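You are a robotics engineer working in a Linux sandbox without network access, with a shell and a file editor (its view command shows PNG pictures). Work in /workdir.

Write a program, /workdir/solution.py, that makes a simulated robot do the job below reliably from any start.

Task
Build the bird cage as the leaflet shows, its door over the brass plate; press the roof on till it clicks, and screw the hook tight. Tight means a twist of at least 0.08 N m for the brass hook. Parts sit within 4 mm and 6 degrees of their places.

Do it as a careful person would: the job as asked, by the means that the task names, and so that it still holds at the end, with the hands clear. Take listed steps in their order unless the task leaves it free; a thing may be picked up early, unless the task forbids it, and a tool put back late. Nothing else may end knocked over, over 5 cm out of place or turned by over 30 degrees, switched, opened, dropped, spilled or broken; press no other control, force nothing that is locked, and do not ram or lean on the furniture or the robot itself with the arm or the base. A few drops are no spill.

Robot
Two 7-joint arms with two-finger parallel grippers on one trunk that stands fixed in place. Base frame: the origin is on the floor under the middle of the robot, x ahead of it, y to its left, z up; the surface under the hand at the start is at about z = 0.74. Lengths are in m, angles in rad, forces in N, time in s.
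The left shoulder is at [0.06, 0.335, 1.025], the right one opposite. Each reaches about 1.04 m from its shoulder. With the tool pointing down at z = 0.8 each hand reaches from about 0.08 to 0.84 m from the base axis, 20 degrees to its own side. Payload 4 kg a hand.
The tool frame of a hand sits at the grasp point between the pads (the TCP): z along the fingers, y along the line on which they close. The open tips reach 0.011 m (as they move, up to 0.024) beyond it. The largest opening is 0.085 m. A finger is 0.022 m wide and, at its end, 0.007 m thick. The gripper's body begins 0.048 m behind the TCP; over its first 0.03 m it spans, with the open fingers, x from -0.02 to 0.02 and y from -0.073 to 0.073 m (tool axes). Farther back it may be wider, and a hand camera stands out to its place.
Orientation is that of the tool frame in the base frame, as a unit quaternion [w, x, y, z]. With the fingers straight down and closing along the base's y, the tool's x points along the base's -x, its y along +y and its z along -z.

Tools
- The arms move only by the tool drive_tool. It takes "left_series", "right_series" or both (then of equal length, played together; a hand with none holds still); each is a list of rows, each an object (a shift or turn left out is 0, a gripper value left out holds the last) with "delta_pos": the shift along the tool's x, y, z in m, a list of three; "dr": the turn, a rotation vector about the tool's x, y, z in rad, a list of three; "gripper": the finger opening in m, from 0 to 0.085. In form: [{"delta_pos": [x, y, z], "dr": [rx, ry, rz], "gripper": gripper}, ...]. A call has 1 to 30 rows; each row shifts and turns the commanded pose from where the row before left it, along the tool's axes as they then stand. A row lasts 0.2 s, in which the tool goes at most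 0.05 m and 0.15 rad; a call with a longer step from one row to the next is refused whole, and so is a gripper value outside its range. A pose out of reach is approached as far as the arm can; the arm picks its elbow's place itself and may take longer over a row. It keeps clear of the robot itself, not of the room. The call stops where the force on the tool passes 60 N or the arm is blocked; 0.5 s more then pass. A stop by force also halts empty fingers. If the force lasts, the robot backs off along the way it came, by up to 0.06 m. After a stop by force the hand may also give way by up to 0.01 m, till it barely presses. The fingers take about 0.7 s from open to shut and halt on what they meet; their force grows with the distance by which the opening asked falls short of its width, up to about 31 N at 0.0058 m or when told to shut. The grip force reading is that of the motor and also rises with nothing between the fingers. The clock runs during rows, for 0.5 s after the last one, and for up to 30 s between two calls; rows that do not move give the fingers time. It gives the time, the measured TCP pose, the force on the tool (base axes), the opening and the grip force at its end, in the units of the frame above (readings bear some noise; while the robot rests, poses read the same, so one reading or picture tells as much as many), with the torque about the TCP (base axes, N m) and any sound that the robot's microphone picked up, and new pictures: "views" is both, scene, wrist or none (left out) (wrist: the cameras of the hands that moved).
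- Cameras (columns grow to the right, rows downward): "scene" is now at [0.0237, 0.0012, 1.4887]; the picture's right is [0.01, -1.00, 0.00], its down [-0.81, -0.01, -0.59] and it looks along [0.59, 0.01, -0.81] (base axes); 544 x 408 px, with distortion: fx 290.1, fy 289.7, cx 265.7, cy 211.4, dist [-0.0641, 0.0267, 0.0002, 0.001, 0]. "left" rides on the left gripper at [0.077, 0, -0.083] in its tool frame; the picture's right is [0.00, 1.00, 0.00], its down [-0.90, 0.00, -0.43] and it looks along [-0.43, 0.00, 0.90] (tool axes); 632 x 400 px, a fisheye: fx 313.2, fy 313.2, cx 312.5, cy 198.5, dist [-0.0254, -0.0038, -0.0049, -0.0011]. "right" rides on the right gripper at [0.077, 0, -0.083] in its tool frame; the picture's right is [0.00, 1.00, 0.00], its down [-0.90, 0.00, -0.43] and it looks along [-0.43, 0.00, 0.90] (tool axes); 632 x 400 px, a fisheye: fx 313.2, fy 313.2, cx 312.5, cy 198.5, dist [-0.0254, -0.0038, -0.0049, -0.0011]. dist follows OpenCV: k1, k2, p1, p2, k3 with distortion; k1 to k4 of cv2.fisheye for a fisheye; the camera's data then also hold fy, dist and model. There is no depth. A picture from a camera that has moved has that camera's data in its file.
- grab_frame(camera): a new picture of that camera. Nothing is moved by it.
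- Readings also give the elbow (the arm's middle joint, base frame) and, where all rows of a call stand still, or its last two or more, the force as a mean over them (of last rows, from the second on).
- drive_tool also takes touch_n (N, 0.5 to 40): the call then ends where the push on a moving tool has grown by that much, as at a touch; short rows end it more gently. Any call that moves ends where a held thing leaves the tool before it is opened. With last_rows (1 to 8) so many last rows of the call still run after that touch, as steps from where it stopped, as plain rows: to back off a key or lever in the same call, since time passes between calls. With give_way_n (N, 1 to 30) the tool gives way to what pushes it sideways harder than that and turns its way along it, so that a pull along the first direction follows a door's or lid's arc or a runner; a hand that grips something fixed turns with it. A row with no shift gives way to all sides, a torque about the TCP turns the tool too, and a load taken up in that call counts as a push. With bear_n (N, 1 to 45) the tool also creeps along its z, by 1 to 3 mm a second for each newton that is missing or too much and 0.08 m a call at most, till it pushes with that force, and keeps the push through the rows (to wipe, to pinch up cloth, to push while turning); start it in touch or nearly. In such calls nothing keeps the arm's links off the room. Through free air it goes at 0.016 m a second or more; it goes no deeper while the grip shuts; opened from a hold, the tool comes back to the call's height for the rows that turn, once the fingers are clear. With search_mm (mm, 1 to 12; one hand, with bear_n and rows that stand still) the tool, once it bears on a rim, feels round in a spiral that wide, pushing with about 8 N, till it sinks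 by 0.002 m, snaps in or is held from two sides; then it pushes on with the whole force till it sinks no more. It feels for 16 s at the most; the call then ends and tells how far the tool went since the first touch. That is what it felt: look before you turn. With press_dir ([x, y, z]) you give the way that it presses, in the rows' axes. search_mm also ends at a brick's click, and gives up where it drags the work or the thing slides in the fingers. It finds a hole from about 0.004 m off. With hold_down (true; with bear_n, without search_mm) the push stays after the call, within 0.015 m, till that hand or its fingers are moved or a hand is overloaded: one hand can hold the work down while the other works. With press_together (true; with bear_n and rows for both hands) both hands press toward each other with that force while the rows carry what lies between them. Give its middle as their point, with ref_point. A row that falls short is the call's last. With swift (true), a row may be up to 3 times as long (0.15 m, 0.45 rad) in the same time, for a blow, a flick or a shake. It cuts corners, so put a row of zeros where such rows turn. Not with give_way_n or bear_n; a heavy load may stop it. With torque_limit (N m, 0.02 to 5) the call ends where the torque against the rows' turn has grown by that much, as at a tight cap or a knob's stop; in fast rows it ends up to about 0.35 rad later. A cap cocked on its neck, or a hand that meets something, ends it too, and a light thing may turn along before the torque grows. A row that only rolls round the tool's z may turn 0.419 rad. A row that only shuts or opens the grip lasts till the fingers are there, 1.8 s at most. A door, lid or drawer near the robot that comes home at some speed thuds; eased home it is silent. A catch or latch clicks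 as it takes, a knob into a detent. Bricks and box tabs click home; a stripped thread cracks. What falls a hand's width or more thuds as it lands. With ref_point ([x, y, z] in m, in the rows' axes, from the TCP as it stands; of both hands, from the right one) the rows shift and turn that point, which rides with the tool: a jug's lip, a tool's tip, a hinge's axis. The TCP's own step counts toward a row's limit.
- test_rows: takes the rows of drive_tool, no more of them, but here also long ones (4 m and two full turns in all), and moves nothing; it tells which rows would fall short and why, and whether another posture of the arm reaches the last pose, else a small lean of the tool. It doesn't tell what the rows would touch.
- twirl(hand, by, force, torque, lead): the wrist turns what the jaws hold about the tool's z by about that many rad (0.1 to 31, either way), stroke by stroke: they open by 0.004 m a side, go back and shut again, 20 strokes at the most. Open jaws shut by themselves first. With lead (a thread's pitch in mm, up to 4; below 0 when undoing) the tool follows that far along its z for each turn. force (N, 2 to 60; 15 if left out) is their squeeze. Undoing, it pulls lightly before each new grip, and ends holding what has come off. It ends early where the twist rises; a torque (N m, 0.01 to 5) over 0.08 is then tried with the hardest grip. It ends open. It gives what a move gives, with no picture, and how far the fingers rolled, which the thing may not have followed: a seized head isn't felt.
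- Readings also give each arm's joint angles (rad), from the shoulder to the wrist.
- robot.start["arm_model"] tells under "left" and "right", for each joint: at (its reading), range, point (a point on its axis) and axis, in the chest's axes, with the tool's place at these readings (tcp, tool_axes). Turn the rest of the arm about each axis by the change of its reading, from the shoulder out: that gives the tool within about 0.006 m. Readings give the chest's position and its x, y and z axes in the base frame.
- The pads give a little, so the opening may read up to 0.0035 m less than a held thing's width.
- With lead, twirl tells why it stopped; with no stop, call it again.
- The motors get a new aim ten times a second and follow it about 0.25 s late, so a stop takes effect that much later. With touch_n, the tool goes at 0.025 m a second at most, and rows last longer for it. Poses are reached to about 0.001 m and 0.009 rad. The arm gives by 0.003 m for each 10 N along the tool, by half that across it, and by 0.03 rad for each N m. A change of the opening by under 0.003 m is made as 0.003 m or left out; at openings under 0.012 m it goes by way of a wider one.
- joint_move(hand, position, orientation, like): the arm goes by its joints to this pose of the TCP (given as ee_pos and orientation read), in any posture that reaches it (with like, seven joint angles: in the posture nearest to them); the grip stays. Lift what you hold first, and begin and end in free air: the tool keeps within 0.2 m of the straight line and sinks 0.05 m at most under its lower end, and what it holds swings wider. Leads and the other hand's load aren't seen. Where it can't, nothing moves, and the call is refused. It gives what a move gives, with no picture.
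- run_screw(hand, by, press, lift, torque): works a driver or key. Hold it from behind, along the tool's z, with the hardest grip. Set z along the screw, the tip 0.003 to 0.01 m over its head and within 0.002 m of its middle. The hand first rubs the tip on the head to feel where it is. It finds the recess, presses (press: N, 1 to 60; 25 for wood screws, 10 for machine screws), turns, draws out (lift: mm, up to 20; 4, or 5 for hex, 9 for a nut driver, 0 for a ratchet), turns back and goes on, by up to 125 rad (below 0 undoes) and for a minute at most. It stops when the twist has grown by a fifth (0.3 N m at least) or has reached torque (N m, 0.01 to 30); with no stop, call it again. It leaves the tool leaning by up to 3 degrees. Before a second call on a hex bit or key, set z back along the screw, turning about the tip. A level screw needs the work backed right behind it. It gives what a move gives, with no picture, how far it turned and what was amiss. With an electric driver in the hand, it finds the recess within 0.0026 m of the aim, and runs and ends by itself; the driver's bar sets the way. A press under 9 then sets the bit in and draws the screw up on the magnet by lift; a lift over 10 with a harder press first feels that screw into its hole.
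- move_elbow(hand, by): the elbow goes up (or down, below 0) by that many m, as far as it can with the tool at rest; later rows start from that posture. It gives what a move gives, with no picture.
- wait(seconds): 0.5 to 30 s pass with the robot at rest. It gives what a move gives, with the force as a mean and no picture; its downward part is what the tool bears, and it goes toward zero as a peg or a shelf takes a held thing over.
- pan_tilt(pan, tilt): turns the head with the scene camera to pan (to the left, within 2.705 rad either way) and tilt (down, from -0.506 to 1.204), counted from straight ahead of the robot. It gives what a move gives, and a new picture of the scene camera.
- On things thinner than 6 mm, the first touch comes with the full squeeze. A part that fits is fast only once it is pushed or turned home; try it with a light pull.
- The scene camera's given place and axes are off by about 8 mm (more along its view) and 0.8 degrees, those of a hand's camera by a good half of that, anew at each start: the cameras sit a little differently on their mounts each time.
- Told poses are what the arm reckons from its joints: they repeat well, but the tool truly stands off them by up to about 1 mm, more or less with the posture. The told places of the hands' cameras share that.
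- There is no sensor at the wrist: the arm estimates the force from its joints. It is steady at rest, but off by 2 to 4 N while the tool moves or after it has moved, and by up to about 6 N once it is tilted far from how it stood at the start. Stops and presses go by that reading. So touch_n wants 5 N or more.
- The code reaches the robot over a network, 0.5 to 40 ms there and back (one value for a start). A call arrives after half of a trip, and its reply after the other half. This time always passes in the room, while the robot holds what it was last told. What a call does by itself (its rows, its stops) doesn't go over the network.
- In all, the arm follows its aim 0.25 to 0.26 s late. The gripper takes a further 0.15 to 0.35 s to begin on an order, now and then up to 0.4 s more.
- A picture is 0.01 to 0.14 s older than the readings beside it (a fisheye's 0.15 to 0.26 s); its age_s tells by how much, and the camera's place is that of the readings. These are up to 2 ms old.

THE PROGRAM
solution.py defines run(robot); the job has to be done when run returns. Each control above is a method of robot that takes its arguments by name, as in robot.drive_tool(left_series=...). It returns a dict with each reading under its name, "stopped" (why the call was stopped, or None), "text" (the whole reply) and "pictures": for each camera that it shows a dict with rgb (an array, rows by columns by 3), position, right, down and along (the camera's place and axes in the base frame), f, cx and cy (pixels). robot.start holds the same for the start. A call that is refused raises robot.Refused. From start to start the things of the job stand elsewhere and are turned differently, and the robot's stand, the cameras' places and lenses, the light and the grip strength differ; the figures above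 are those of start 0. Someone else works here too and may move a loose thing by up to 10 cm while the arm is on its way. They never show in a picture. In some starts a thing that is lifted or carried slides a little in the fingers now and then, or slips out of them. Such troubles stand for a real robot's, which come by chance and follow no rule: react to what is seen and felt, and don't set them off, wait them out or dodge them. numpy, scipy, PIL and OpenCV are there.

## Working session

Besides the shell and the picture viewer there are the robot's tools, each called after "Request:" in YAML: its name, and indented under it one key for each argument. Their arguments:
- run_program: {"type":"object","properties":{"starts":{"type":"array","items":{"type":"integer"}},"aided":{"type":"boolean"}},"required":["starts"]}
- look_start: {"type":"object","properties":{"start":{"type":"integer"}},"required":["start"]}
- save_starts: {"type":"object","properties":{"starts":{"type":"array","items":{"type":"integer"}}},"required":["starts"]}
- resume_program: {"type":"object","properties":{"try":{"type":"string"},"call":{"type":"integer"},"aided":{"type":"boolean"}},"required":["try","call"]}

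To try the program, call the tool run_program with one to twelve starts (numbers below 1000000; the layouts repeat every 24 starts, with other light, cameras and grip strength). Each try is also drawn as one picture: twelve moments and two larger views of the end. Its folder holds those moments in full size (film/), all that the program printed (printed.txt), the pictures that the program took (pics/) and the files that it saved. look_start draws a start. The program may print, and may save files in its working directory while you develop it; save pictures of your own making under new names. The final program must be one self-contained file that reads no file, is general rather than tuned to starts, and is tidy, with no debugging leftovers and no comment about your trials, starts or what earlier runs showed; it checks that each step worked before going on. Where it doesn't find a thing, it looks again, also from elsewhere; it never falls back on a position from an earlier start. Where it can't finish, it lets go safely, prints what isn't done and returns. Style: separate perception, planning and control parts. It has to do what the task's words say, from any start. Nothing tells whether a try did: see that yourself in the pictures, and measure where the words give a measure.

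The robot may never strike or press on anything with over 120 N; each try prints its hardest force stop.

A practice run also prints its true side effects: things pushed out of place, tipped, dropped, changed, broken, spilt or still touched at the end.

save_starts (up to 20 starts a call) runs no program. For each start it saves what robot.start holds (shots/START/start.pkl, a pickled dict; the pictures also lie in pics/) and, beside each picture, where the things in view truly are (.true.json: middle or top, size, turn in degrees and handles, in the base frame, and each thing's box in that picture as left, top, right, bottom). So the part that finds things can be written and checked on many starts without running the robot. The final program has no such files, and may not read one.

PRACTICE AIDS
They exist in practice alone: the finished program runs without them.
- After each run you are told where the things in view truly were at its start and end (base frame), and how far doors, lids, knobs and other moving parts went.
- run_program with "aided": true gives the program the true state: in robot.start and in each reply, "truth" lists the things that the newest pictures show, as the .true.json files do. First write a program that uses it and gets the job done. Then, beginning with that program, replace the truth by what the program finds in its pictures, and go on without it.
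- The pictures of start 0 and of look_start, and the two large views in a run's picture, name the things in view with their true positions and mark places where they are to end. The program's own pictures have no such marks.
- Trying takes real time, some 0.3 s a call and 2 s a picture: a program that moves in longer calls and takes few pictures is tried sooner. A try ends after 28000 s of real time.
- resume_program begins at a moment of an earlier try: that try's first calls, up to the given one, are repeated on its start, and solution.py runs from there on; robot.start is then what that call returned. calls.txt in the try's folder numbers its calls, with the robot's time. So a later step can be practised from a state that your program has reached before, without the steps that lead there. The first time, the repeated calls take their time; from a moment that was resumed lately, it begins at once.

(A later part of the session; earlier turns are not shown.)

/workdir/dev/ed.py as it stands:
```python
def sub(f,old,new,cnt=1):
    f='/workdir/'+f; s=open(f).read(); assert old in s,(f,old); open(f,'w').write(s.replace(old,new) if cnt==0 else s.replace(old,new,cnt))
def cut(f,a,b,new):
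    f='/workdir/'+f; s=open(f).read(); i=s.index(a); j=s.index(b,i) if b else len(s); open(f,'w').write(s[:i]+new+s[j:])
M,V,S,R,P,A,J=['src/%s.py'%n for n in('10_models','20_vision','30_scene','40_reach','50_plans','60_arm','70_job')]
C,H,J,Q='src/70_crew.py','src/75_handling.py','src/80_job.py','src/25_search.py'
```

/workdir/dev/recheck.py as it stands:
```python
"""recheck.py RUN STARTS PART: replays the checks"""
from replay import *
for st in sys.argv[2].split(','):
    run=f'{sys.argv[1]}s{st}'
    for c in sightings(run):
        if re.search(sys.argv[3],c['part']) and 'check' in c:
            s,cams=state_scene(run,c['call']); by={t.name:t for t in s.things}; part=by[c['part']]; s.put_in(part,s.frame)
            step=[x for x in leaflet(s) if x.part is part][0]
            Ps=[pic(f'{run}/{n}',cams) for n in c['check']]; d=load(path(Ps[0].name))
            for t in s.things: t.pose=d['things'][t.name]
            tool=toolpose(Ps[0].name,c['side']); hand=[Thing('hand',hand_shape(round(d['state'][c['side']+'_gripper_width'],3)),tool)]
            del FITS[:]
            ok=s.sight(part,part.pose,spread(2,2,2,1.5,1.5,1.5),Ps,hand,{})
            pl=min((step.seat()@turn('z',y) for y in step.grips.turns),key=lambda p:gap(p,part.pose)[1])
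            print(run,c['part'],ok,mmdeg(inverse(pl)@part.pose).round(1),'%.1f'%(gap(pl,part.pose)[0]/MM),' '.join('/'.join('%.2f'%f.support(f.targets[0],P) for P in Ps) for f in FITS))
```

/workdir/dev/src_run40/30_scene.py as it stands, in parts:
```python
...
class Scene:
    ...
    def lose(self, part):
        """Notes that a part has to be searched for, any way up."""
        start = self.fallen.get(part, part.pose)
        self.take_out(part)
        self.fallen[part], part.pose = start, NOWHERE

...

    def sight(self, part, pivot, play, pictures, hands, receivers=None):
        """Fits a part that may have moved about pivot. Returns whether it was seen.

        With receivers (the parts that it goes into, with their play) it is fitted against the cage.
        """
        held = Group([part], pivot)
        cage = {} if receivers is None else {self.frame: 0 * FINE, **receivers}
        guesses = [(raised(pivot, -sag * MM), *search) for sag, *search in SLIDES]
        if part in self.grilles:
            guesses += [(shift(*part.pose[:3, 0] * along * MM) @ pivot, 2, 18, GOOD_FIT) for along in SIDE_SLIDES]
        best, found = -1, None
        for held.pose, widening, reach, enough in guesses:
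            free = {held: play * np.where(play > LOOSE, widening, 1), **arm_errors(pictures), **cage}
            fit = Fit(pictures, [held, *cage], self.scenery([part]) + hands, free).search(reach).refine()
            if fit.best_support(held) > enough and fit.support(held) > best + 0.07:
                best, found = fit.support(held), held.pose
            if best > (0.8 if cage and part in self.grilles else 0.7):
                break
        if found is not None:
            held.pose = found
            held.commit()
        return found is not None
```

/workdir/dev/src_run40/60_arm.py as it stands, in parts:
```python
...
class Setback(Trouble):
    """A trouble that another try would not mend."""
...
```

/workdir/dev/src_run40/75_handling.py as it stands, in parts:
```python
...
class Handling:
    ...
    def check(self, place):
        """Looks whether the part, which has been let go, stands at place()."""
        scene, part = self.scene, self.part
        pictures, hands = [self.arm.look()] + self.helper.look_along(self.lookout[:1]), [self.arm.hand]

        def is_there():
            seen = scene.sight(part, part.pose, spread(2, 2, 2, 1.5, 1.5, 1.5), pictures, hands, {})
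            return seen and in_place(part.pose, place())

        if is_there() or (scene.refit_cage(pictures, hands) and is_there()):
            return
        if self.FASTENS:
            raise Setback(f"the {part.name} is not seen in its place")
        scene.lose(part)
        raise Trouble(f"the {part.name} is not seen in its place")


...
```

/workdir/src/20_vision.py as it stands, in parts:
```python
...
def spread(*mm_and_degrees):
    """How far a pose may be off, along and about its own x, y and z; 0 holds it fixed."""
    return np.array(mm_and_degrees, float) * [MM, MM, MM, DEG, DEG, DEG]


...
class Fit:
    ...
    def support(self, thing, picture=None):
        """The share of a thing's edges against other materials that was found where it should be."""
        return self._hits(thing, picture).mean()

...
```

```bash
cd /workdir/dev && python3 - <<'E'
import cv2,glob,numpy as np
out=[]
for f in (471,473):
    a=cv2.imread(glob.glob(f'/workdir/runs/040_start103/f{f}_*.jpg')[0]); row=[]
    for t in np.split(a,2):
        row.append(t[150:650,380:880])
    out.append(np.hstack(row))
cv2.imwrite('/workdir/pics/v.png',cv2.resize(np.vstack(out),None,fx=1.3,fy=1.3))
E
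```

```text
(no output)
```

View /workdir/pics/v.png

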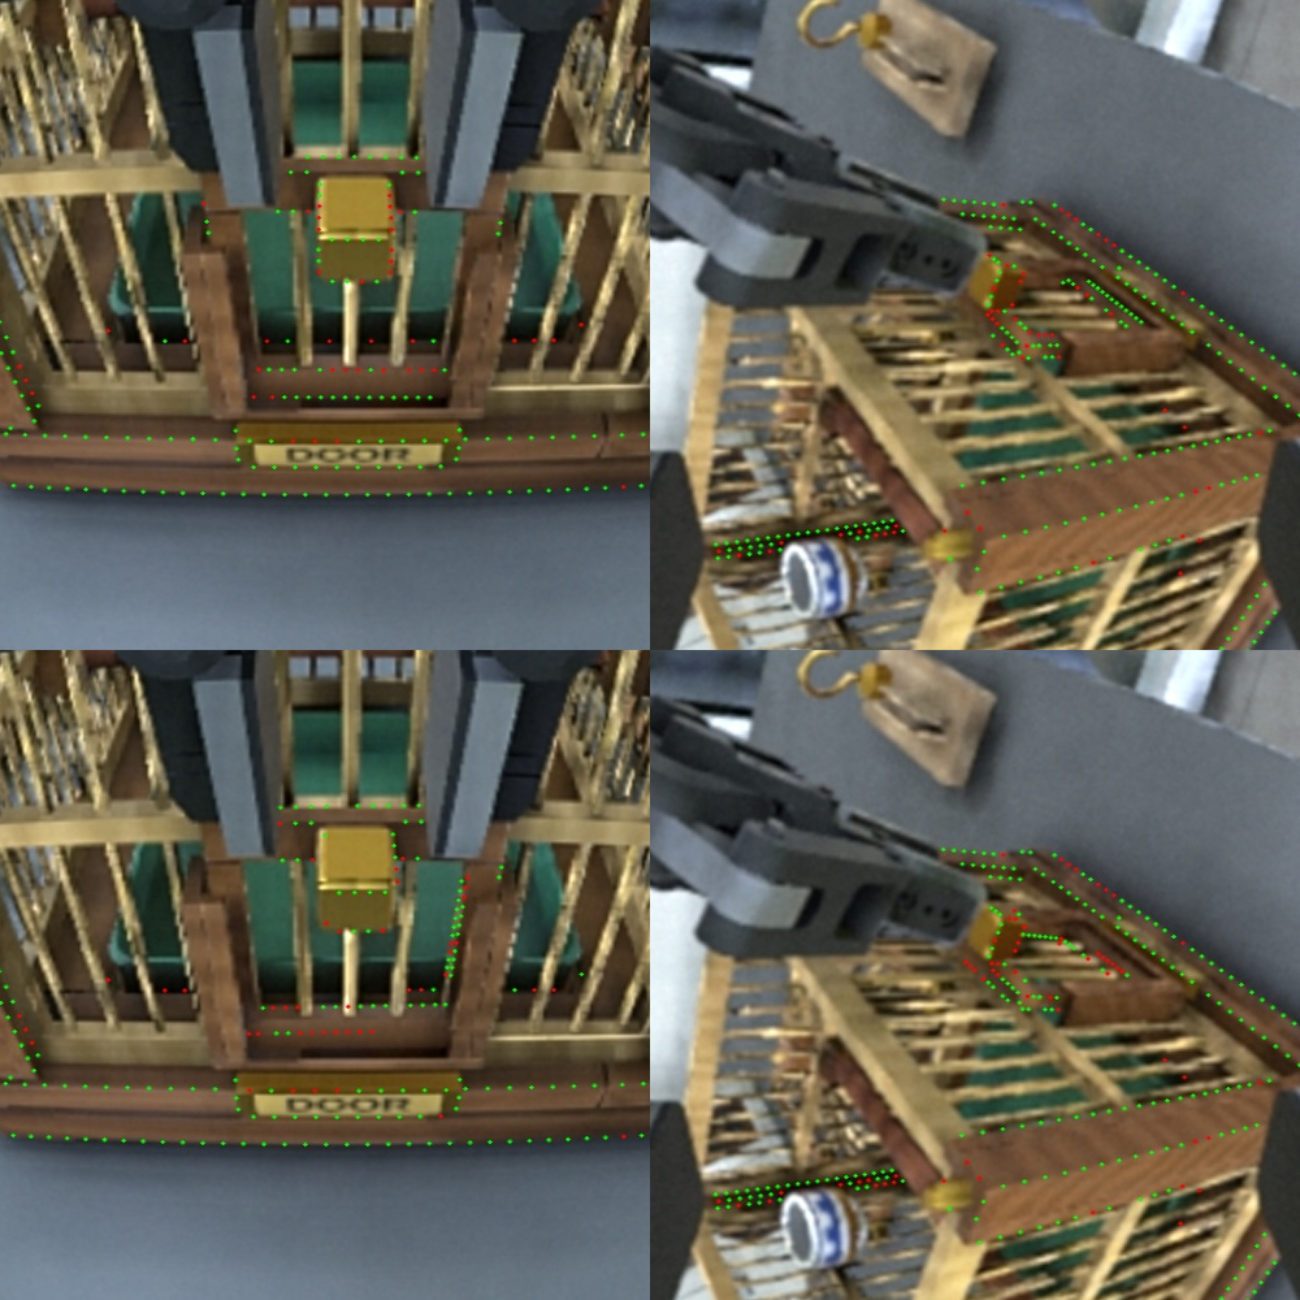

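```bash
cd /workdir && n=$(grep -n '== run floor pan' runs/040_start100/log.txt | head -1 | cut -d: -f1); tail -n +$n runs/040_start100/log.txt | grep -v 'FIND\|grab\|  #[0-9]* p' | cut -c1-190 | head -75
```

```text
== run floor pan left cost 3.4 
  #43 l joint 0  [0.4638, 0.1988, 1.0303] F [2.2, 0.8, -0.6] [-0.14, 0.2, 0.07] w 0.0853 q [ 0.28  0.29 -0.04  1.56  0.01  1.28  1.25] ey 0.30 t 167.4
  #44 l drive 1  [0.4637, 0.1989, 1.0301] F [2.7, 0.7, -0.7] [-0.15, 0.25, 0.12] w 0.0304 q [ 0.28  0.3  -0.04  1.56  0.01  1.29  1.25] ey 0.30 t 169.0
     FIT floor pan:0.62 | floor pan [-0.4 -2.2  0.   0.   0.   0.1] n 83
  #47 l drive 6  [0.4634, 0.1968, 0.8248] F [0.4, -0.8, 0.5] [0.0, 0.02, 0.06] w 0.0304 q [ 0.3   0.57 -0.02  1.89  0.02  0.68  1.24] ey 0.27 t 171.8
     FIT floor pan:0.72 | floor pan [1.  2.4 0.  0.  0.  0.1] n 102
  #50 l drive 1  [0.4638, 0.1991, 0.8153] F [0.1, -0.8, 0.6] [-0.04, -0.1, 0.07] w 0.0304 q [ 0.3   0.59 -0.02  1.9   0.02  0.65  1.25] ey 0.27 t 173.6
  #51 l drive 8 {'touch_n': 9} [0.4645, 0.1989, 0.7754] F [2.4, 1.7, 1.0] [-0.31, 0.26, 0.02] w 0.0304 q [ 0.3   0.67 -0.02  1.93  0.02  0.54  1.24] ey 0.26 t 175.7
  #52 l drive 1  [0.4645, 0.199, 0.7753] F [2.3, 1.4, 0.7] [-0.24, 0.25, 0.0] w 0.0028 q [ 0.3   0.67 -0.02  1.93  0.02  0.54  1.24] ey 0.26 t 177.0
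== lift floor pan 
  #53 l drive 13  [0.4641, 0.1989, 0.9793] F [0.4, 0.5, -2.3] [-0.08, 0.0, 0.1] w 0.0028 q [ 0.29  0.34 -0.02  1.67  0.01  1.13  1.25] ey 0.30 t 180.1
== carry_over floor pan 
     FIT floor pan:0.85 | floor pan [-0.4 -0.6  2.2  0.3  0.2 -0.1] n 71
     HOLD [-0.4 -0.3  2.4  0.1  0.2 -0.1] 0.1s
  #56 r joint 0  [0.5007, -0.2185, 1.0298] F [-0.4, 0.3, 0.1] [0.1, -0.18, 0.13] w 0.0853 q [-0.49  0.49 -0.02  2.23  1.63 -1.3  -0.43] ey -0.43 t 190.4
  #57 r drive 5  [0.5238, -0.1787, 0.8981] F [-1.3, 0.3, -2.2] [0.13, -0.38, 0.04] w 0.0853 q [-0.39  0.89 -0.07  2.24  1.39 -1.26 -0.  ] ey -0.46 t 191.9
  #58 l drive 10  [0.5467, -0.0005, 0.9813] F [1.0, 0.5, -0.2] [-0.12, 0.1, 0.09] w 0.0028 q [ 0.58  0.73 -0.03  1.    0.02  1.42  0.97] ey 0.18 t 194.4
     FIT cage frame:0.90/0.86 | cage frame [-0.1 -0.   0.   0.   0.  -0.1] n 583
     FIT floor pan:0.77/0.50 cage frame:0.91/0.85 | floor pan [ 0.3 -1.  -1.2 -0.8 -0.   0.1] cage frame [0. 0. 0. 0. 0. 0.] n 787
     FIT floor pan:0.76/0.51 cage frame:0.92/0.85 | floor pan [ 0.3 -1.  -1.1 -0.8 -0.   0.1] cage frame [0. 0. 0. 0. 0. 0.] n 787
     FIT floor pan:0.76/0.51 cage frame:0.91/0.85 | floor pan [ 0.3 -0.9 -8.1 -0.8 -0.   0.1] cage frame [0. 0. 0. 0. 0. 0.] n 788
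     FIT floor pan:0.63/0.35 cage frame:0.92/0.86 | floor pan [ 1.5  1.5 -4.9  4.   0.  -0.3] cage frame [0. 0. 0. 0. 0. 0.] n 771
     HOLD [-0.1 -1.3  1.3 -0.7  0.1  0. ] 2.9s
     BRING [ 0.73  0.58 -0.23 -0.87  0.02 -0.16]
  #63 l drive 3 {'touch_n': 9} [0.5454, 0.0005, 0.9803] F [1.9, 0.9, -0.6] [-0.14, 0.21, 0.16] w 0.0028 q [ 0.58  0.72 -0.03  1.02  0.03  1.4   0.96] ey 0.18 t 200.5
     ENDCOST 2.7
     ENDCOST 4.0
  #64 l drive 30 {'touch_n': 9} [0.5454, 0.0007, 0.831] F [1.0, 1.0, -2.5] [-0.12, 0.18, 0.09] w 0.0028 q [ 0.58  0.85 -0.04  1.26  0.04  1.03  0.95] ey 0.16 t 207.0
  #65 l drive 2 {'touch_n': 9} [0.5459, 0.0005, 0.8215] F [1.2, 1.5, -2.2] [-0.24, 0.22, 0.1] w 0.0028 q [ 0.58  0.86 -0.04  1.27  0.05  1.    0.95] ey 0.16 t 207.9
== insert floor pan 
     FIT cage frame:0.81/0.82 | cage frame [-0.3 -0.3  0.   0.   0.   0. ] n 469
     FIT floor pan:0.70/0.22 cage frame:0.86/0.82 | floor pan [ 1.3  0.2  1.1 -0.5 -2.7  0.1] cage frame [0. 0. 0. 0. 0. 0.] n 633
     FIT floor pan:0.73/0.26 cage frame:0.86/0.80 | floor pan [ 1.1  0.2  1.5 -0.5 -2.7  0.1] cage frame [0. 0. 0. 0. 0. 0.] n 632
     FIT floor pan:0.76/0.26 cage frame:0.86/0.82 | floor pan [ 1.   0.2 -4.8 -0.2 -2.6  0.1] cage frame [0. 0. 0. 0. 0. 0.] n 625
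     FIT floor pan:0.76/0.26 cage frame:0.84/0.81 | floor pan [  0.9   0.2 -12.5  -0.2  -2.6   0.1] cage frame [0. 0. 0. 0. 0. 0.] n 625
     HOLD [ 1.1 -1.2  2.3 -1.2 -2.6  0.1] 2.9s
     BRING [-0.69 -0.22  8.66 -0.62  2.8  -0.21]
  #70 l drive 5 {'touch_n': 9} [0.5455, 0.0019, 0.8116] F [2.4, 0.7, -2.9] [-0.09, 0.39, 0.08] w 0.0028 q [ 0.54  0.85 -0.07  1.34  0.03  0.91  0.97] ey 0.17 t 214.3
     FIT cage frame:0.79/0.83 | cage frame [-0.1 -0.2  0.   0.   0.   0. ] n 502
     FIT floor pan:0.72/0.37 cage frame:0.81/0.84 | floor pan [ 0.2 -0.3  0.8  0.5 -0.3  0. ] cage frame [0. 0. 0. 0. 0. 0.] n 656
     FIT floor pan:0.68/0.37 cage frame:0.83/0.85 | floor pan [ 0.3 -0.3  0.3  0.1 -0.5  0. ] cage frame [0. 0. 0. 0. 0. 0.] n 662
     FIT floor pan:0.73/0.38 cage frame:0.83/0.85 | floor pan [ 0.6 -0.3 -6.3  0.2 -0.4 -0. ] cage frame [0. 0. 0. 0. 0. 0.] n 658
     FIT floor pan:0.64/0.37 cage frame:0.76/0.84 | floor pan [  1.   -0.4 -13.7   0.4  -0.2  -0.1] cage frame [0. 0. 0. 0. 0. 0.] n 666
     HOLD [ 1.3 -1.6  3.2 -0.7 -2.9  0.1] 3.0s
     BRING [-0.74  0.81  0.03  0.57  0.13  0.17]
  #75 l drive 4 {'touch_n': 9} [0.5453, 0.0018, 0.812] F [3.5, 0.9, -2.1] [-0.12, 0.46, 0.01] w 0.0028 q [ 0.54  0.85 -0.07  1.33  0.02  0.92  0.97] ey 0.17 t 220.6
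  #76 l drive 9 {'touch_n': 6} [0.5446, 0.0015, 0.8062] F [3.9, 1.6, -0.6] [-0.22, 0.58, 0.0] w 0.0028 q [ 0.54  0.86 -0.07  1.33  0.03  0.91  0.97] ey 0.17 t 222.8
      >> stopped in row 8 (left hand): the force on the tool changed by as much as was asked; the commanded pose now lies on the row's line, as far along as the tool got
     LOWERED False [-0.33 -0.45 11.03  0.08  0.14  0.08]
  #77 l drive 2  [0.5452, 0.002, 0.8119] F [2.8, 1.6, -3.0] [-0.27, 0.37, -0.03] w 0.0028 q [ 0.54  0.85 -0.07  1.33  0.03  0.92  0.97] ey 0.17 t 223.7
     FIT cage frame:0.79/0.84 | cage frame [-0.   0.1  0.   0.   0.  -0. ] n 501
     FIT floor pan:0.68/0.40 cage frame:0.79/0.86 | floor pan [ 0.   0.   0.2 -0.3 -0.  -0. ] cage frame [0. 0. 0. 0. 0. 0.] n 656
     FIT floor pan:0.59/0.34 cage frame:0.75/0.85 | floor pan [ 0.1  0.1 -0.3 -0.6 -0.2 -0.1] cage frame [0. 0. 0. 0. 0. 0.] n 669
     FIT floor pan:0.59/0.33 cage frame:0.68/0.85 | floor pan [ 0.4  0.1 -7.  -0.6 -0.1 -0.1] cage frame [0. 0. 0. 0. 0. 0.] n 680
     FIT floor pan:0.32/0.36 cage frame:0.71/0.85 | floor pan [-2.9  0.3 -8.6  2.   0.5  0.1] cage frame [0. 0. 0. 0. 0. 0.] n 694
     HOLD [ 1.3 -1.5  3.4 -1.  -2.9  0. ] 2.8s
     BRING [-0.69 -0.02 -0.85 -0.2   0.15  0.11]
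  #82 l drive 4 {'touch_n': 9} [0.5451, 0.0019, 0.8124] F [3.0, 1.8, -2.9] [-0.31, 0.43, 0.04] w 0.0028 q [ 0.54  0.85 -0.07  1.33  0.03  0.92  0.97] ey 0.17 t 229.9
TROUBLE the floor pan has shifted too far in the fingers #82
== put_back floor pan 
  #83 l drive 18  [0.545, 0.0013, 0.9834] F [2.6, 0.9, -3.0] [-0.25, 0.26, -0.01] w 0.0028 q [ 0.53  0.69 -0.09  1.07  0.03  1.34  0.96] ey 0.20 t 234.0
  #84 l drive 10  [0.4625, 0.2007, 0.9816] F [1.9, 1.9, -1.0] [-0.3, 0.2, 0.12] w 0.0028 q [ 0.2   0.32 -0.11  1.7  -0.01  1.1   1.28] ey 0.31 t 236.5
  #85 l drive 9  [0.4626, 0.2001, 0.8286] F [3.2, 1.2, -2.0] [-0.17, 0.34, 0.0] w 0.0028 q [ 0.22  0.55 -0.08  1.93 -0.01  0.64  1.29] ey 0.29 t 238.8
  #86 l drive 30 {'touch_n': 6} [0.4624, 0.2003, 0.7831] F [2.9, 1.5, -1.6] [-0.2, 0.32, 0.07] w 0.0028 q [ 0.22  0.64 -0.08  1.96  0.    0.51  1.28] ey 0.28 t 245.3
  #87 l drive 30 {'touch_n': 6} [0.4623, 0.2001, 0.7764] F [1.6, 2.2, 0.7] [-0.22, 0.15, 0.09] w 0.0028 q [ 0.22  0.66 -0.08  1.96  0.01  0.49  1.28] ey 0.28 t 247.4
      >> stopped in row 8 (left hand): the force on the tool changed by as much as was asked; the commanded pose now lies on the row's line, as far along as the tool got
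  #88 l drive 1  [0.4622, 0.2001, 0.7763] F [1.2, 2.7, -0.1] [-0.33, 0.1, 0.07] w 0.0109 q [ 0.22  0.66 -0.08  1.96  0.01  0.49  1.28] ey 0.28 t 248.5
  #89 l drive 5  [0.4617, 0.2028, 0.8163] F [1.8, 1.6, -0.1] [-0.14, 0.21, -0.03] w 0.0109 q [ 0.21  0.57 -0.09  1.94  0.01  0.6   1.28] ey 0.29 t 250.0
== find_again
  #90 r drive 5  [0.5001, -0.2186, 0.9382] F [-1.6, 1.0, -2.2] [0.25, -0.13, -0.14] w 0.0853 q [-0.5   0.76 -0.03  2.27  1.55 -1.29 -0.11] ey -0.47 t 251.5
  #91 r drive 3  [0.4997, -0.2178, 1.03] F [-1.7, -0.8, -1.6] [0.06, -0.19, -0.06] w 0.0853 q [-0.51  0.49 -0.05  2.24  1.63 -1.29 -0.43] ey -0.43 t 252.8
  #92 r joint 0  [0.3301, -0.3799, 1.14] F [1.2, 0.8, -1.3] [0.11, 0.1, -0.19] w 0.0853 q [-0.17 -0.1   0.02  1.65  0.    1.58  0.18] ey -0.33 t 261.8
  #93 l drive 6  [0.4615, 0.2029, 1.03] F [1.3, 1.9, -2.4] [-0.34, 0.15, -0.04] w 0.0109 q [ 0.18  0.27 -0.13  1.6  -0.01  1.24  1.28] ey 0.32 t 263.6
  #94 l joint 0  [0.3298, 0.3802, 1.1401] F [1.8, 1.0, -1.3] [-0.21, 0.21, 0.08] w 0.0109 q [-0.15 -0.1   0.04  1.65  0.    1.59  0.19] ey 0.33 t 267.5
  #95 l drive 1  [0.33, 0.3801, 1.14] F [1.8, 1.0, -1.3] [-0.21, 0.2, 0.06] w 0.0853 q [-0.14 -0.1   0.04  1.65  0.    1.59  0.19] ey 0.33 t 269.2
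```

```bash
cd /workdir && sed -n 1,215p src/50_plans.py
```

```text
# ======================================================================================
# Planning: grips, transfers, views and the way of the rack
# ======================================================================================

CARRY_Z = TABLE_Z + PIN_TOP + 16 * MM   # a carried part's underside passes this high
UNSEAT = 0.05                           # a part is free of its holder this far up
BACK_OFF = 0.04                         # the last stretch to a grip runs along the fingers
STAND_BY = 0.15                         # a hand that takes a part over first stands this far from it


class Grips(namedtuple("Grips", "width opening poses turns")):
    """The ways to hold a part.

    width: of the part between the pads; opening: of the fingers on their way to it;
    poses: tool poses in the part's frame, each with its cost; turns: yaws at which the part looks the same.
    """

    @property
    def release(self):
        return min(self.width + 0.008, self.opening)

    @property
    def bite(self):
        """The space that the pads close on."""
        half, tip = self.opening / 2 / MM, fingertip(self.width) / MM
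        return Shape([box("hand", (-11, 11), (-half, half), (tip - 37.5, tip))])


Transfer = namedtuple("Transfer", "cost grip start_turn goal_turn long_way joints relay", defaults=[None])
# The other hand's share in a transfer: its grip and first joints, and the part's pose as it changes hands.
Relay = namedtuple("Relay", "grip joints meeting")
# How the left camera looks at a place; the right one's is mirrored. With a sweep, it waits and
# first looks that many degrees further round, and swings over for a second look.
View = namedtuple("View", "azimuth elevation distance sweep", defaults=[0])


def pinch(x, y, z, width, yaw=0, lean=0, camera=1):
    """A tool pose from above with the middle of its fingertips at (x, y, z).

    It closes across the direction yaw; lean tips the wrist toward that direction,
    and camera tells whether the camera rides on that side (1) or on the other (-1).
    """
    return (shift(x * MM, y * MM, z * MM) @ turn("z", yaw) @ turn("y", lean) @ turn("z", 90 - 90 * camera)
            @ turn("x", 180) @ shift(z=-fingertip(width)))


def dip(lean):
    """How far a leaning fingertip's corner lies under its middle, in mm."""
    return 11 * abs(math.sin(lean * DEG))


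def rail_grip(x, lean, camera):
    """A tool pose that holds a grille's top rail flat between the pads."""
    return pinch(x, 0, 142, 0.006, 0, lean, camera) @ shift(z=0.017)


PAN_GRIPS = Grips(0.003, 0.03, [(pinch(x, -68.5, 11, 0.003, 0, 0, camera), (x / 40) ** 2)
                                for x in (-20, 0, 20) for camera in (1, -1)], QUARTERS)
GRILLE_GRIPS = Grips(0.006, 0.03, [(rail_grip(x, lean, camera), (x / 25) ** 2 + (lean / 30) ** 2)
                                   for x in (-30, -15, 0, 15, 30) for lean in range(-50, 51, 5)
                                   for camera in (1, -1) if camera * lean < 25], (0,))
CUP_GRIPS = Grips(0.037, 0.06, [(pinch(-5 * math.sin(lean * DEG), 0, 13.5 + dip(lean), 0.037, 0, lean, -1),
                                 (lean / 40) ** 2) for lean in (35, 45, 55)], range(0, 360, 10))
PERCH_GRIPS = Grips(0.012, 0.035, [(pinch(x, 0, dip(lean) - depth, 0.012, 0, lean, camera),
                                    (x / 25) ** 2 + (lean / 20) ** 2 + 10 - depth)
                                   for x in (-30, -15, 0, 15, 30)
                                   for lean, depth in ((-15, 10), (0, 10), (15, 10), (0, 3.5))
                                   for camera in (1, -1)], (0, 180))
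DOOR_GRIPS = Grips(0.014, 0.032, [(pinch(0, -4 - 11 * math.cos(lean * DEG), 55, 0.014, -90, lean, camera),
                                   ((lean - 25) / 15) ** 2 + 6 * (camera < 0))
                                  for lean in range(10, 51, 5) for camera in (1, -1)], (0,))
ROOF_GRIPS = Grips(0.0275, 0.06, [(pinch(0, 0, 38, 0.0275, yaw, lean, camera) @ shift(z=-dip(lean) * MM),
                                  (lean / 10) ** 2)
                                 for yaw in (0, 45) for lean in (0, 10, 20) for camera in (1, -1)], QUARTERS)
HOOK_GRIPS = Grips(0.026, 0.04, [(pinch(0, 0, 3, 0.026), 0)], (0, 180))


def all_round(z, width, opening, depths, tips, turns=(0,)):
    """Grips that close along a part's x at the height z, coming from directions tipped so far from its top.

    The fingertips pass the part's middle by one of the depths.
    """
    poses = [(shift(z=z * MM) @ turn("x", tip) @ pinch(0, 0, -depth, width, 90, 0, camera), max(depths) - depth)
             for tip, depth, camera in itertools.product(tips, depths, (1, -1))]
    return Grips(width, opening, poses, turns)


def bar_grips(heights):
    """Grips on two bars of a grille, from either face. The fingertips' ends just fit between the bars."""
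    width, poses = 0.053, []
    for x, z, face, tip, depth, camera in itertools.product((-25, 0, 25), heights, (-90, 90), range(-30, 31, 15),
                                                            (2, 3.5), (1, -1)):
        pose = shift(x * MM, 0, z * MM) @ turn("x", face + tip) @ pinch(0, 0, dip(tip) - depth, width, 90, 0, camera)
        poses.append((pose, (x / 25) ** 2 + (tip / 10) ** 2 + 3.5 - depth))
    return Grips(width, 0.0555, poses, (0,))


LYING_HOOK_GRIPS = all_round(6, 0.026, 0.04, (3, 6), (-75, -60, -45, 45, 60, 75), (0, 180))
# How the other hand takes a part that lies badly, to hand it over.
RELAY_GRIPS = {SIDE_GRILLE: bar_grips((45, 104)), BACK_GRILLE: bar_grips((45, 104)), FRONT_GRILLE: bar_grips((104,)),
               CUP: all_round(20, 0.037, 0.052, (6,), range(90, 181, 15), range(0, 360, 15)),
               DOOR: all_round(36, 0.058, 0.072, (1.3, 4, 7), [*range(-135, -44, 15), *range(45, 136, 15)])}


class Clutter:
    """The things that a hand has to keep clear of."""

    def __init__(self, things):
        self.points = np.vstack([apply(thing.pose, thing.shape.cloud) for thing in things])

    def clearance(self, shape, poses, limit=0.03):
        return min(shape.distance(apply(inverse(pose), self.points), limit) for pose in poses)

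    def crowding(self, poses, opening):
        """A cost that grows as a hand at these poses comes near to anything."""
        room = self.clearance(hand_shape(opening), poses, 0.012)
        return ((0.012 - room) / 0.003) ** 2 if room > 1.5 * MM else np.inf


def at_height(pose, z):
    return raised(pose, z - pose[2, 3])


def carry_height(shape, goal):
    return max(CARRY_Z - shape.low[2], goal[2, 3] + 0.022)


def way_out(side, shape, part_pose, grip, height):
    """Tool poses from a grip up to the carrying height: straight up first, then drawn in if need be."""
    low, rise = part_pose @ grip, max(height + shape.low[2] - shape.bounds(part_pose)[0][2], 0.01)
    return [low, raised(low, min(UNSEAT, rise)), drawn_in(side, raised(low, rise))]


def way_in(goal, grip, height):
    return [at_height(goal, height) @ grip, goal @ grip]


def lay_by(side, over):
    """Where a hand that has taken a part over waits with it, beside its pose over the goal."""
    return shift(y=0.14 * SIGN[side]) @ over


def stop_cost(side, clutter, way, opening):
    """How hard a way to or from a grip is on the arm, and how near to things it takes the hand."""
    low = min(way, key=lambda pose: pose[2, 3])
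    strain = posture(side, way + [low @ shift(z=-BACK_OFF)]).strain
    if strain > TOO_HARD:
        return np.inf
    return strain + clutter.crowding([raised(low, z) for z in (0.008, 0.04, 0.08, 0.12)], opening)


class Route:
    """Plans how a part gets to its goal among the other things."""

    def __init__(self, part, goal, grips, things):
        self.shape, self.origin, self.goal, self.grips = part.shape, trued(part.pose), goal, grips
        self.things = [thing for thing in things if thing is not part]
        self.clutter, self.height = Clutter(self.things), carry_height(part.shape, goal)

    def trail(self, side, grip):
        return way_out(side, self.shape, self.origin, grip, self.height)

    def start_cost(self, side, grips, grip):
        low, free, high = way = self.trail(side, grip)
        if hand_shape(grips.width).bounds(low)[0][2] < TABLE_Z + MM:
            return np.inf
        cost = stop_cost(side, self.clutter, way, grips.opening)
        if cost < TOO_HARD:
            hand, approach = hand_shape(grips.opening), [low, low @ shift(z=-BACK_OFF)]
            if min(self.clutter.clearance(hand, approach), hand.room_among(low, self.things)) < 0.5 * MM:
                return np.inf
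            if self.clutter.clearance(grips.bite, [low]) < -MM:
                return np.inf
            rise = [pose @ inverse(grip) for pose in line_path(free, high, 0.03)]
            if np.linalg.norm((high - low)[:2, 3]) > MM and self.clutter.clearance(self.shape, rise) < 6 * MM:
                return np.inf
        return cost

    def end_cost(self, side, grip, goal_turn):
        return stop_cost(side, self.clutter, way_in(self.goal @ goal_turn, grip, self.height), self.grips.release)

    def ends(self, side):
        """Yields each grip with the turns of the goal at which it can be used, and their costs."""
        for grip, cost in self.grips.poses:
            ends = [(cost + self.end_cost(side, grip, turn("z", yaw)), turn("z", yaw)) for yaw in self.grips.turns]
            if min(end[0] for end in ends) < TOO_HARD:
                yield grip, [end for end in ends if end[0] < TOO_HARD]

    def direct(self, side):
        """The easiest way for one hand to take the part to its goal, or None."""
        options, plans = [], []
        for grip, ends in self.ends(side):
            for first in (turn("z", yaw) for yaw in self.grips.turns):
                a = self.start_cost(side, self.grips, first @ grip)
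                options += [Transfer(a + b, grip, first, last, False, None) for b, last in ends if a + b < TOO_HARD]
        for option in sorted(options, key=lambda option: option.cost)[:60]:
            low, free, high = self.trail(side, option.start_turn @ option.grip)
            over, end = way_in(self.goal @ option.goal_turn, option.grip, self.height)
            for long_way in (False, True)[:1 + (gap(high, over)[1] > 60)]:
                way = [lofted(side, low), low, free, high] + line_path(high, over, 0.08, 15, long_way) + [end]
                strain, joints, _ = posture(side, way)
                if strain < TOO_HARD:
                    cost = option.cost + strain + len(way) / 20
                    plans.append(option._replace(cost=cost, long_way=long_way, joints=joints))
        return min(plans, key=lambda plan: plan.cost, default=None)

    def relayed(self, giver, taker):
        """The easiest way for one hand to pick the part up and pass it to the other one in the air, or None."""
        if self.shape not in RELAY_GRIPS:
            return None
        holds, plans = RELAY_GRIPS[self.shape], []
        picks = [(cost + self.start_cost(giver, holds, turn("z", yaw) @ grip), turn("z", yaw) @ grip)
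                 for grip, cost in holds.poses for yaw in holds.turns
                 if hand_shape(holds.opening).distance(apply(inverse(grip), self.shape.cloud)) > -MM]
        takes = sorted((Transfer(cost, grip, turn("z", yaw), last, False, None) for grip, ends in self.ends(taker)
```

```bash
cd /workdir && n=$(grep -n '== run floor pan' runs/040_start100/log.txt | sed -n 2p | cut -d: -f1); tail -n +$n runs/040_start100/log.txt | grep -v 'grab\|  #[0-9]* p' | cut -c1-190 | head -14; grep -h 'FIND floor pan' runs/040_start100/log.txt; grep -h -A1 'ENDCOST' runs/040_start*/log.txt | grep ENDCOST | awk '{a[NR]=$2} END{for(i=1;i<NR;i+=2) printf "%.1f ", a[i+1]-a[i]}'
```

```text
== run floor pan left cost 3.4 
  #111 l joint 0  [0.4617, 0.1593, 1.0299] F [2.5, 1.2, -1.8] [-0.27, 0.37, 0.03] w 0.0853 q [ 0.41  0.32  0.03  1.52 -0.01  1.3  -1.96] ey 0.28 t 328.2
  #112 l drive 1  [0.4618, 0.1592, 1.0298] F [2.4, 1.2, -1.7] [-0.27, 0.36, 0.04] w 0.0301 q [ 0.41  0.32  0.03  1.52 -0.01  1.3  -1.96] ey 0.28 t 329.7
     FIT floor pan:0.67 | floor pan [ 0.5 -1.6  0.   0.   0.   0. ] n 108
  #115 l drive 6  [0.4625, 0.1576, 0.825] F [2.5, 1.8, -2.4] [-0.39, 0.26, 0.0] w 0.0301 q [ 0.41  0.59  0.01  1.85 -0.01  0.7  -1.96] ey 0.24 t 332.7
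     FIT floor pan:0.84 | floor pan [-0.1 -0.3  0.   0.   0.   0.1] n 87
  #118 l drive 1  [0.4625, 0.1575, 0.8153] F [1.9, 2.6, -1.4] [-0.45, 0.2, 0.05] w 0.0301 q [ 0.41  0.61  0.02  1.86 -0.02  0.67 -1.96] ey 0.24 t 334.5
  #119 l drive 8 {'touch_n': 9} [0.4623, 0.1572, 0.7752] F [2.1, 1.1, -1.2] [-0.29, 0.27, 0.08] w 0.0301 q [ 0.41  0.69  0.02  1.88 -0.03  0.57 -1.95] ey 0.23 t 336.6
  #120 l drive 1  [0.4623, 0.1572, 0.7751] F [2.2, 1.2, -1.1] [-0.3, 0.29, 0.09] w 0.0 q [ 0.41  0.69  0.02  1.88 -0.03  0.57 -1.95] ey 0.23 t 337.7
  #121 l drive 1  [0.4622, 0.1572, 0.7751] F [2.2, 1.3, -1.2] [-0.31, 0.31, 0.09] w 0.0301 q [ 0.41  0.69  0.02  1.88 -0.03  0.57 -1.95] ey 0.23 t 338.8
TROUBLE the fingers did not close on the floor pan #121
== find_again
  #122 l drive 3  [0.4624, 0.1575, 0.8155] F [2.6, 0.7, -1.6] [-0.12, 0.3, 0.01] w 0.0301 q [ 0.42  0.61  0.03  1.86 -0.03  0.68 -1.95] ey 0.24 t 339.9
  #123 l drive 6  [0.4626, 0.1572, 1.0303] F [1.5, -1.0, 0.4] [0.09, 0.15, 0.02] w 0.0301 q [ 0.42  0.33  0.03  1.51 -0.01  1.3  -1.96] ey 0.28 t 341.8
     FIND floor pan 1 (0.5322 0.1790 0.7400 y-0.00 t0.00) 1.6s
     FIND floor pan 1 (0.5306 0.1796 0.7400 y0.04 t0.00) 1.6s
     FIND floor pan 1 (0.5855 0.2086 0.7400 y-0.11 t0.00) 1.5s
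1.3 0.6 0.0 0.0 -0.1 0.0 0.8 0.1 0.4 1.0 0.0 -2.3 0.7 0.0 0.0 -0.1 -0.3 -0.1 0.1 0.0 0.2 0.0 -2.6 1.6 -0.1 0.0 -0.1 -0.7 1.4 -0.1 -0.1 1.2 0.0 -2.7 0.6 0.0 0.0 0.3 0.1 0.0 -0.1 0.2 1.6 0.2 0.0 -2.9 0.3 0.0 0.0 -0.1 -0.7 0.8 0.0 0.0 0.5 0.0 -3.4 0.7 0.0 0.0 0.0 -1.8 0.7 0.0 0.0 1.1 0.0 -3.3 0.5 0.0 0.0 0.0 -0.2 0.7 -0.1 0.0 1.0 0.0 -2.9 -0.2 0.3 0.0 0.2 -1.3 2.2 0.0 0.0 -0.1 0.0 -4.1 -0.1 0.0 0.0 0.2 0.4 -0.6 0.0 -0.1 0.4 0.0 -1.4 0.6 0.0 0.0 -0.1 0.8 0.4 0.0 0.0 0.5 0.0 -1.0 1.3 0.0 0.0 0.0 -2.3 0.5 0.0 0.0 1.0 0.0 -2.0 
```

```bash
cd /workdir && python3 - <<'E'
exec(open('dev/ed.py').read())
sub(S,'''    def sight(self, part, pivot, play, pictures, hands, receivers=None):
        """Fits a part that may have moved about pivot. Returns whether it was seen.

        With receivers (the parts that it goes into, with their play) it is fitted against the cage.
''','''    def sight(self, part, pivot, play, pictures, hands, receivers=None, margin=0.07):
        """Fits a part that may have moved about pivot. Returns whether it was seen.

        With receivers (the parts that it goes into, with their play) it is fitted against the cage.
        A guess at a slide counts only where it gains this margin of support.
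''')
sub(S,"fit.support(held) > best + 0.07:","fit.support(held) > best + margin:")
sub(H,'''            seen = scene.sight(part, part.pose, spread(2, 2, 2, 1.5, 1.5, 1.5), pictures, hands, {})
''','''            seen = scene.sight(part, part.pose, spread(2, 2, 2, 1.5, 1.5, 1.5), pictures, hands, {}, margin=0.25)
''')
sub(H,'''            raise Setback(f"the {part.name} is not seen in its place")
        scene.lose(part)
''','''            raise Setback(f"the {part.name} is not seen in its place")
        part.pose = place()
        scene.lose(part)
''')
E
sed -i 's/,Ps,hand,{})/,Ps,hand,{},margin=0.25)/' dev/recheck.py; cd dev; OMP_NUM_THREADS=1 python3 recheck.py 40 103,100,72 door; ls ../shots | wc -l; ls ../shots
```

```text
40s103 sliding door True [ 1.5 -0.5  0.1 -0.  -0.4 -0.6] 1.5 0.50/0.33 0.51/0.31 0.62/0.38 0.21/0.33
40s103 sliding door True [ 0.3  0.   0.2  0.4 -0.1 -0.4] 0.4 0.63/0.32 0.64/0.33 0.62/0.32 0.12/0.33
40s100 sliding door True [ 0.6  0.3 -0.1  0.4 -0.6  0.3] 0.7 0.38/0.31 0.39/0.41 0.39/0.39 0.05/0.07
40s72 sliding door True [-0.2  0.5  0.   0.8 -0.8 -1.1] 0.6 0.35/0.33 0.28/0.30 0.35/0.26 0.07/0.30
12
0
1
10
11
2
3
4
5
6
7
8
9
```

Request:
save_starts:
  starts: [104,105,106,107,120,121,122,123,124,125,126,127,128,129,130,131,144,145,146,147]

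```text
shots/104: start.pkl, pics/000_scene.true.json, pics/000_right.true.json, pics/000_left.true.json
shots/105: start.pkl, pics/000_scene.true.json, pics/000_right.true.json, pics/000_left.true.json
shots/106: start.pkl, pics/000_scene.true.json, pics/000_right.true.json, pics/000_left.true.json
shots/107: start.pkl, pics/000_scene.true.json, pics/000_right.true.json, pics/000_left.true.json
shots/120: start.pkl, pics/000_scene.true.json, pics/000_right.true.json, pics/000_left.true.json
shots/121: start.pkl, pics/000_scene.true.json, pics/000_right.true.json, pics/000_left.true.json
shots/122: start.pkl, pics/000_scene.true.json, pics/000_right.true.json, pics/000_left.true.json
shots/123: start.pkl, pics/000_scene.true.json, pics/000_right.true.json, pics/000_left.true.json
shots/124: start.pkl, pics/000_scene.true.json, pics/000_right.true.json, pics/000_left.true.json
shots/125: start.pkl, pics/000_scene.true.json, pics/000_right.true.json, pics/000_left.true.json
shots/126: start.pkl, pics/000_scene.true.json, pics/000_right.true.json, pics/000_left.true.json
shots/127: start.pkl, pics/000_scene.true.json, pics/000_right.true.json, pics/000_left.true.json
shots/128: start.pkl, pics/000_scene.true.json, pics/000_right.true.json, pics/000_left.true.json
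shots/129: start.pkl, pics/000_scene.true.json, pics/000_right.true.json, pics/000_left.true.json
shots/130: start.pkl, pics/000_scene.true.json, pics/000_right.true.json, pics/000_left.true.json
shots/131: start.pkl, pics/000_scene.true.json, pics/000_right.true.json, pics/000_left.true.json
shots/144: start.pkl, pics/000_scene.true.json, pics/000_right.true.json, pics/000_left.true.json
shots/145: start.pkl, pics/000_scene.true.json, pics/000_right.true.json, pics/000_left.true.json
shots/146: start.pkl, pics/000_scene.true.json, pics/000_right.true.json, pics/000_left.true.json
shots/147: start.pkl, pics/000_scene.true.json, pics/000_right.true.json, pics/000_left.true.json
```

Request:
save_starts:
  starts: [148,149,150,151,152,153,154,155,168,169,170,171,172,173,174,175,176,177,178,179]

```text
shots/148: start.pkl, pics/000_scene.true.json, pics/000_right.true.json, pics/000_left.true.json
shots/149: start.pkl, pics/000_scene.true.json, pics/000_right.true.json, pics/000_left.true.json
shots/150: start.pkl, pics/000_scene.true.json, pics/000_right.true.json, pics/000_left.true.json
shots/151: start.pkl, pics/000_scene.true.json, pics/000_right.true.json, pics/000_left.true.json
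shots/152: start.pkl, pics/000_scene.true.json, pics/000_right.true.json, pics/000_left.true.json
shots/153: start.pkl, pics/000_scene.true.json, pics/000_right.true.json, pics/000_left.true.json
shots/154: start.pkl, pics/000_scene.true.json, pics/000_right.true.json, pics/000_left.true.json
shots/155: start.pkl, pics/000_scene.true.json, pics/000_right.true.json, pics/000_left.true.json
shots/168: start.pkl, pics/000_scene.true.json, pics/000_right.true.json, pics/000_left.true.json
shots/169: start.pkl, pics/000_scene.true.json, pics/000_right.true.json, pics/000_left.true.json
shots/170: start.pkl, pics/000_scene.true.json, pics/000_right.true.json, pics/000_left.true.json
shots/171: start.pkl, pics/000_scene.true.json, pics/000_right.true.json, pics/000_left.true.json
shots/172: start.pkl, pics/000_scene.true.json, pics/000_right.true.json, pics/000_left.true.json
shots/173: start.pkl, pics/000_scene.true.json, pics/000_right.true.json, pics/000_left.true.json
shots/174: start.pkl, pics/000_scene.true.json, pics/000_right.true.json, pics/000_left.true.json
shots/175: start.pkl, pics/000_scene.true.json, pics/000_right.true.json, pics/000_left.true.json
shots/176: start.pkl, pics/000_scene.true.json, pics/000_right.true.json, pics/000_left.true.json
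shots/177: start.pkl, pics/000_scene.true.json, pics/000_right.true.json, pics/000_left.true.json
shots/178: start.pkl, pics/000_scene.true.json, pics/000_right.true.json, pics/000_left.true.json
shots/179: start.pkl, pics/000_scene.true.json, pics/000_right.true.json, pics/000_left.true.json
```

Request:
save_starts:
  starts: [192,193,194,195,196,197,198,199,200,201,202,203,216,217,218,219,220,221,222,223]

```text
shots/192: start.pkl, pics/000_scene.true.json, pics/000_right.true.json, pics/000_left.true.json
shots/193: start.pkl, pics/000_scene.true.json, pics/000_right.true.json, pics/000_left.true.json
shots/194: start.pkl, pics/000_scene.true.json, pics/000_right.true.json, pics/000_left.true.json
shots/195: start.pkl, pics/000_scene.true.json, pics/000_right.true.json, pics/000_left.true.json
shots/196: start.pkl, pics/000_scene.true.json, pics/000_right.true.json, pics/000_left.true.json
shots/197: start.pkl, pics/000_scene.true.json, pics/000_right.true.json, pics/000_left.true.json
shots/198: start.pkl, pics/000_scene.true.json, pics/000_right.true.json, pics/000_left.true.json
shots/199: start.pkl, pics/000_scene.true.json, pics/000_right.true.json, pics/000_left.true.json
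shots/200: start.pkl, pics/000_scene.true.json, pics/000_right.true.json, pics/000_left.true.json
shots/201: start.pkl, pics/000_scene.true.json, pics/000_right.true.json, pics/000_left.true.json
shots/202: start.pkl, pics/000_scene.true.json, pics/000_right.true.json, pics/000_left.true.json
shots/203: start.pkl, pics/000_scene.true.json, pics/000_right.true.json, pics/000_left.true.json
shots/216: start.pkl, pics/000_scene.true.json, pics/000_right.true.json, pics/000_left.true.json
shots/217: start.pkl, pics/000_scene.true.json, pics/000_right.true.json, pics/000_left.true.json
shots/218: start.pkl, pics/000_scene.true.json, pics/000_right.true.json, pics/000_left.true.json
shots/219: start.pkl, pics/000_scene.true.json, pics/000_right.true.json, pics/000_left.true.json
shots/220: start.pkl, pics/000_scene.true.json, pics/000_right.true.json, pics/000_left.true.json
shots/221: start.pkl, pics/000_scene.true.json, pics/000_right.true.json, pics/000_left.true.json
shots/222: start.pkl, pics/000_scene.true.json, pics/000_right.true.json, pics/000_left.true.json
shots/223: start.pkl, pics/000_scene.true.json, pics/000_right.true.json, pics/000_left.true.json
```

Request:
save_starts:
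  starts: [224,225,226,227,240,241,242,243,244,245,246,247,248,249,250,251,264,265,266,267]

```text
shots/224: start.pkl, pics/000_scene.true.json, pics/000_right.true.json, pics/000_left.true.json
shots/225: start.pkl, pics/000_scene.true.json, pics/000_right.true.json, pics/000_left.true.json
shots/226: start.pkl, pics/000_scene.true.json, pics/000_right.true.json, pics/000_left.true.json
shots/227: start.pkl, pics/000_scene.true.json, pics/000_right.true.json, pics/000_left.true.json
shots/240: start.pkl, pics/000_scene.true.json, pics/000_right.true.json, pics/000_left.true.json
shots/241: start.pkl, pics/000_scene.true.json, pics/000_right.true.json, pics/000_left.true.json
shots/242: start.pkl, pics/000_scene.true.json, pics/000_right.true.json, pics/000_left.true.json
shots/243: start.pkl, pics/000_scene.true.json, pics/000_right.true.json, pics/000_left.true.json
shots/244: start.pkl, pics/000_scene.true.json, pics/000_right.true.json, pics/000_left.true.json
shots/245: start.pkl, pics/000_scene.true.json, pics/000_right.true.json, pics/000_left.true.json
shots/246: start.pkl, pics/000_scene.true.json, pics/000_right.true.json, pics/000_left.true.json
shots/247: start.pkl, pics/000_scene.true.json, pics/000_right.true.json, pics/000_left.true.json
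shots/248: start.pkl, pics/000_scene.true.json, pics/000_right.true.json, pics/000_left.true.json
shots/249: start.pkl, pics/000_scene.true.json, pics/000_right.true.json, pics/000_left.true.json
shots/250: start.pkl, pics/000_scene.true.json, pics/000_right.true.json, pics/000_left.true.json
shots/251: start.pkl, pics/000_scene.true.json, pics/000_right.true.json, pics/000_left.true.json
shots/264: start.pkl, pics/000_scene.true.json, pics/000_right.true.json, pics/000_left.true.json
shots/265: start.pkl, pics/000_scene.true.json, pics/000_right.true.json, pics/000_left.true.json
shots/266: start.pkl, pics/000_scene.true.json, pics/000_right.true.json, pics/000_left.true.json
shots/267: start.pkl, pics/000_scene.true.json, pics/000_right.true.json, pics/000_left.true.json
```

Request:
save_starts:
  starts: [268,269,270,271,272,273,274,275,288,289,290,291,292,293,294,295,296,297,298,299]

```text
shots/268: start.pkl, pics/000_scene.true.json, pics/000_right.true.json, pics/000_left.true.json
shots/269: start.pkl, pics/000_scene.true.json, pics/000_right.true.json, pics/000_left.true.json
shots/270: start.pkl, pics/000_scene.true.json, pics/000_right.true.json, pics/000_left.true.json
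shots/271: start.pkl, pics/000_scene.true.json, pics/000_right.true.json, pics/000_left.true.json
shots/272: start.pkl, pics/000_scene.true.json, pics/000_right.true.json, pics/000_left.true.json
shots/273: start.pkl, pics/000_scene.true.json, pics/000_right.true.json, pics/000_left.true.json
shots/274: start.pkl, pics/000_scene.true.json, pics/000_right.true.json, pics/000_left.true.json
shots/275: start.pkl, pics/000_scene.true.json, pics/000_right.true.json, pics/000_left.true.json
shots/288: start.pkl, pics/000_scene.true.json, pics/000_right.true.json, pics/000_left.true.json
shots/289: start.pkl, pics/000_scene.true.json, pics/000_right.true.json, pics/000_left.true.json
shots/290: start.pkl, pics/000_scene.true.json, pics/000_right.true.json, pics/000_left.true.json
shots/291: start.pkl, pics/000_scene.true.json, pics/000_right.true.json, pics/000_left.true.json
shots/292: start.pkl, pics/000_scene.true.json, pics/000_right.true.json, pics/000_left.true.json
shots/293: start.pkl, pics/000_scene.true.json, pics/000_right.true.json, pics/000_left.true.json
shots/294: start.pkl, pics/000_scene.true.json, pics/000_right.true.json, pics/000_left.true.json
shots/295: start.pkl, pics/000_scene.true.json, pics/000_right.true.json, pics/000_left.true.json
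shots/296: start.pkl, pics/000_scene.true.json, pics/000_right.true.json, pics/000_left.true.json
shots/297: start.pkl, pics/000_scene.true.json, pics/000_right.true.json, pics/000_left.true.json
shots/298: start.pkl, pics/000_scene.true.json, pics/000_right.true.json, pics/000_left.true.json
shots/299: start.pkl, pics/000_scene.true.json, pics/000_right.true.json, pics/000_left.true.json
```

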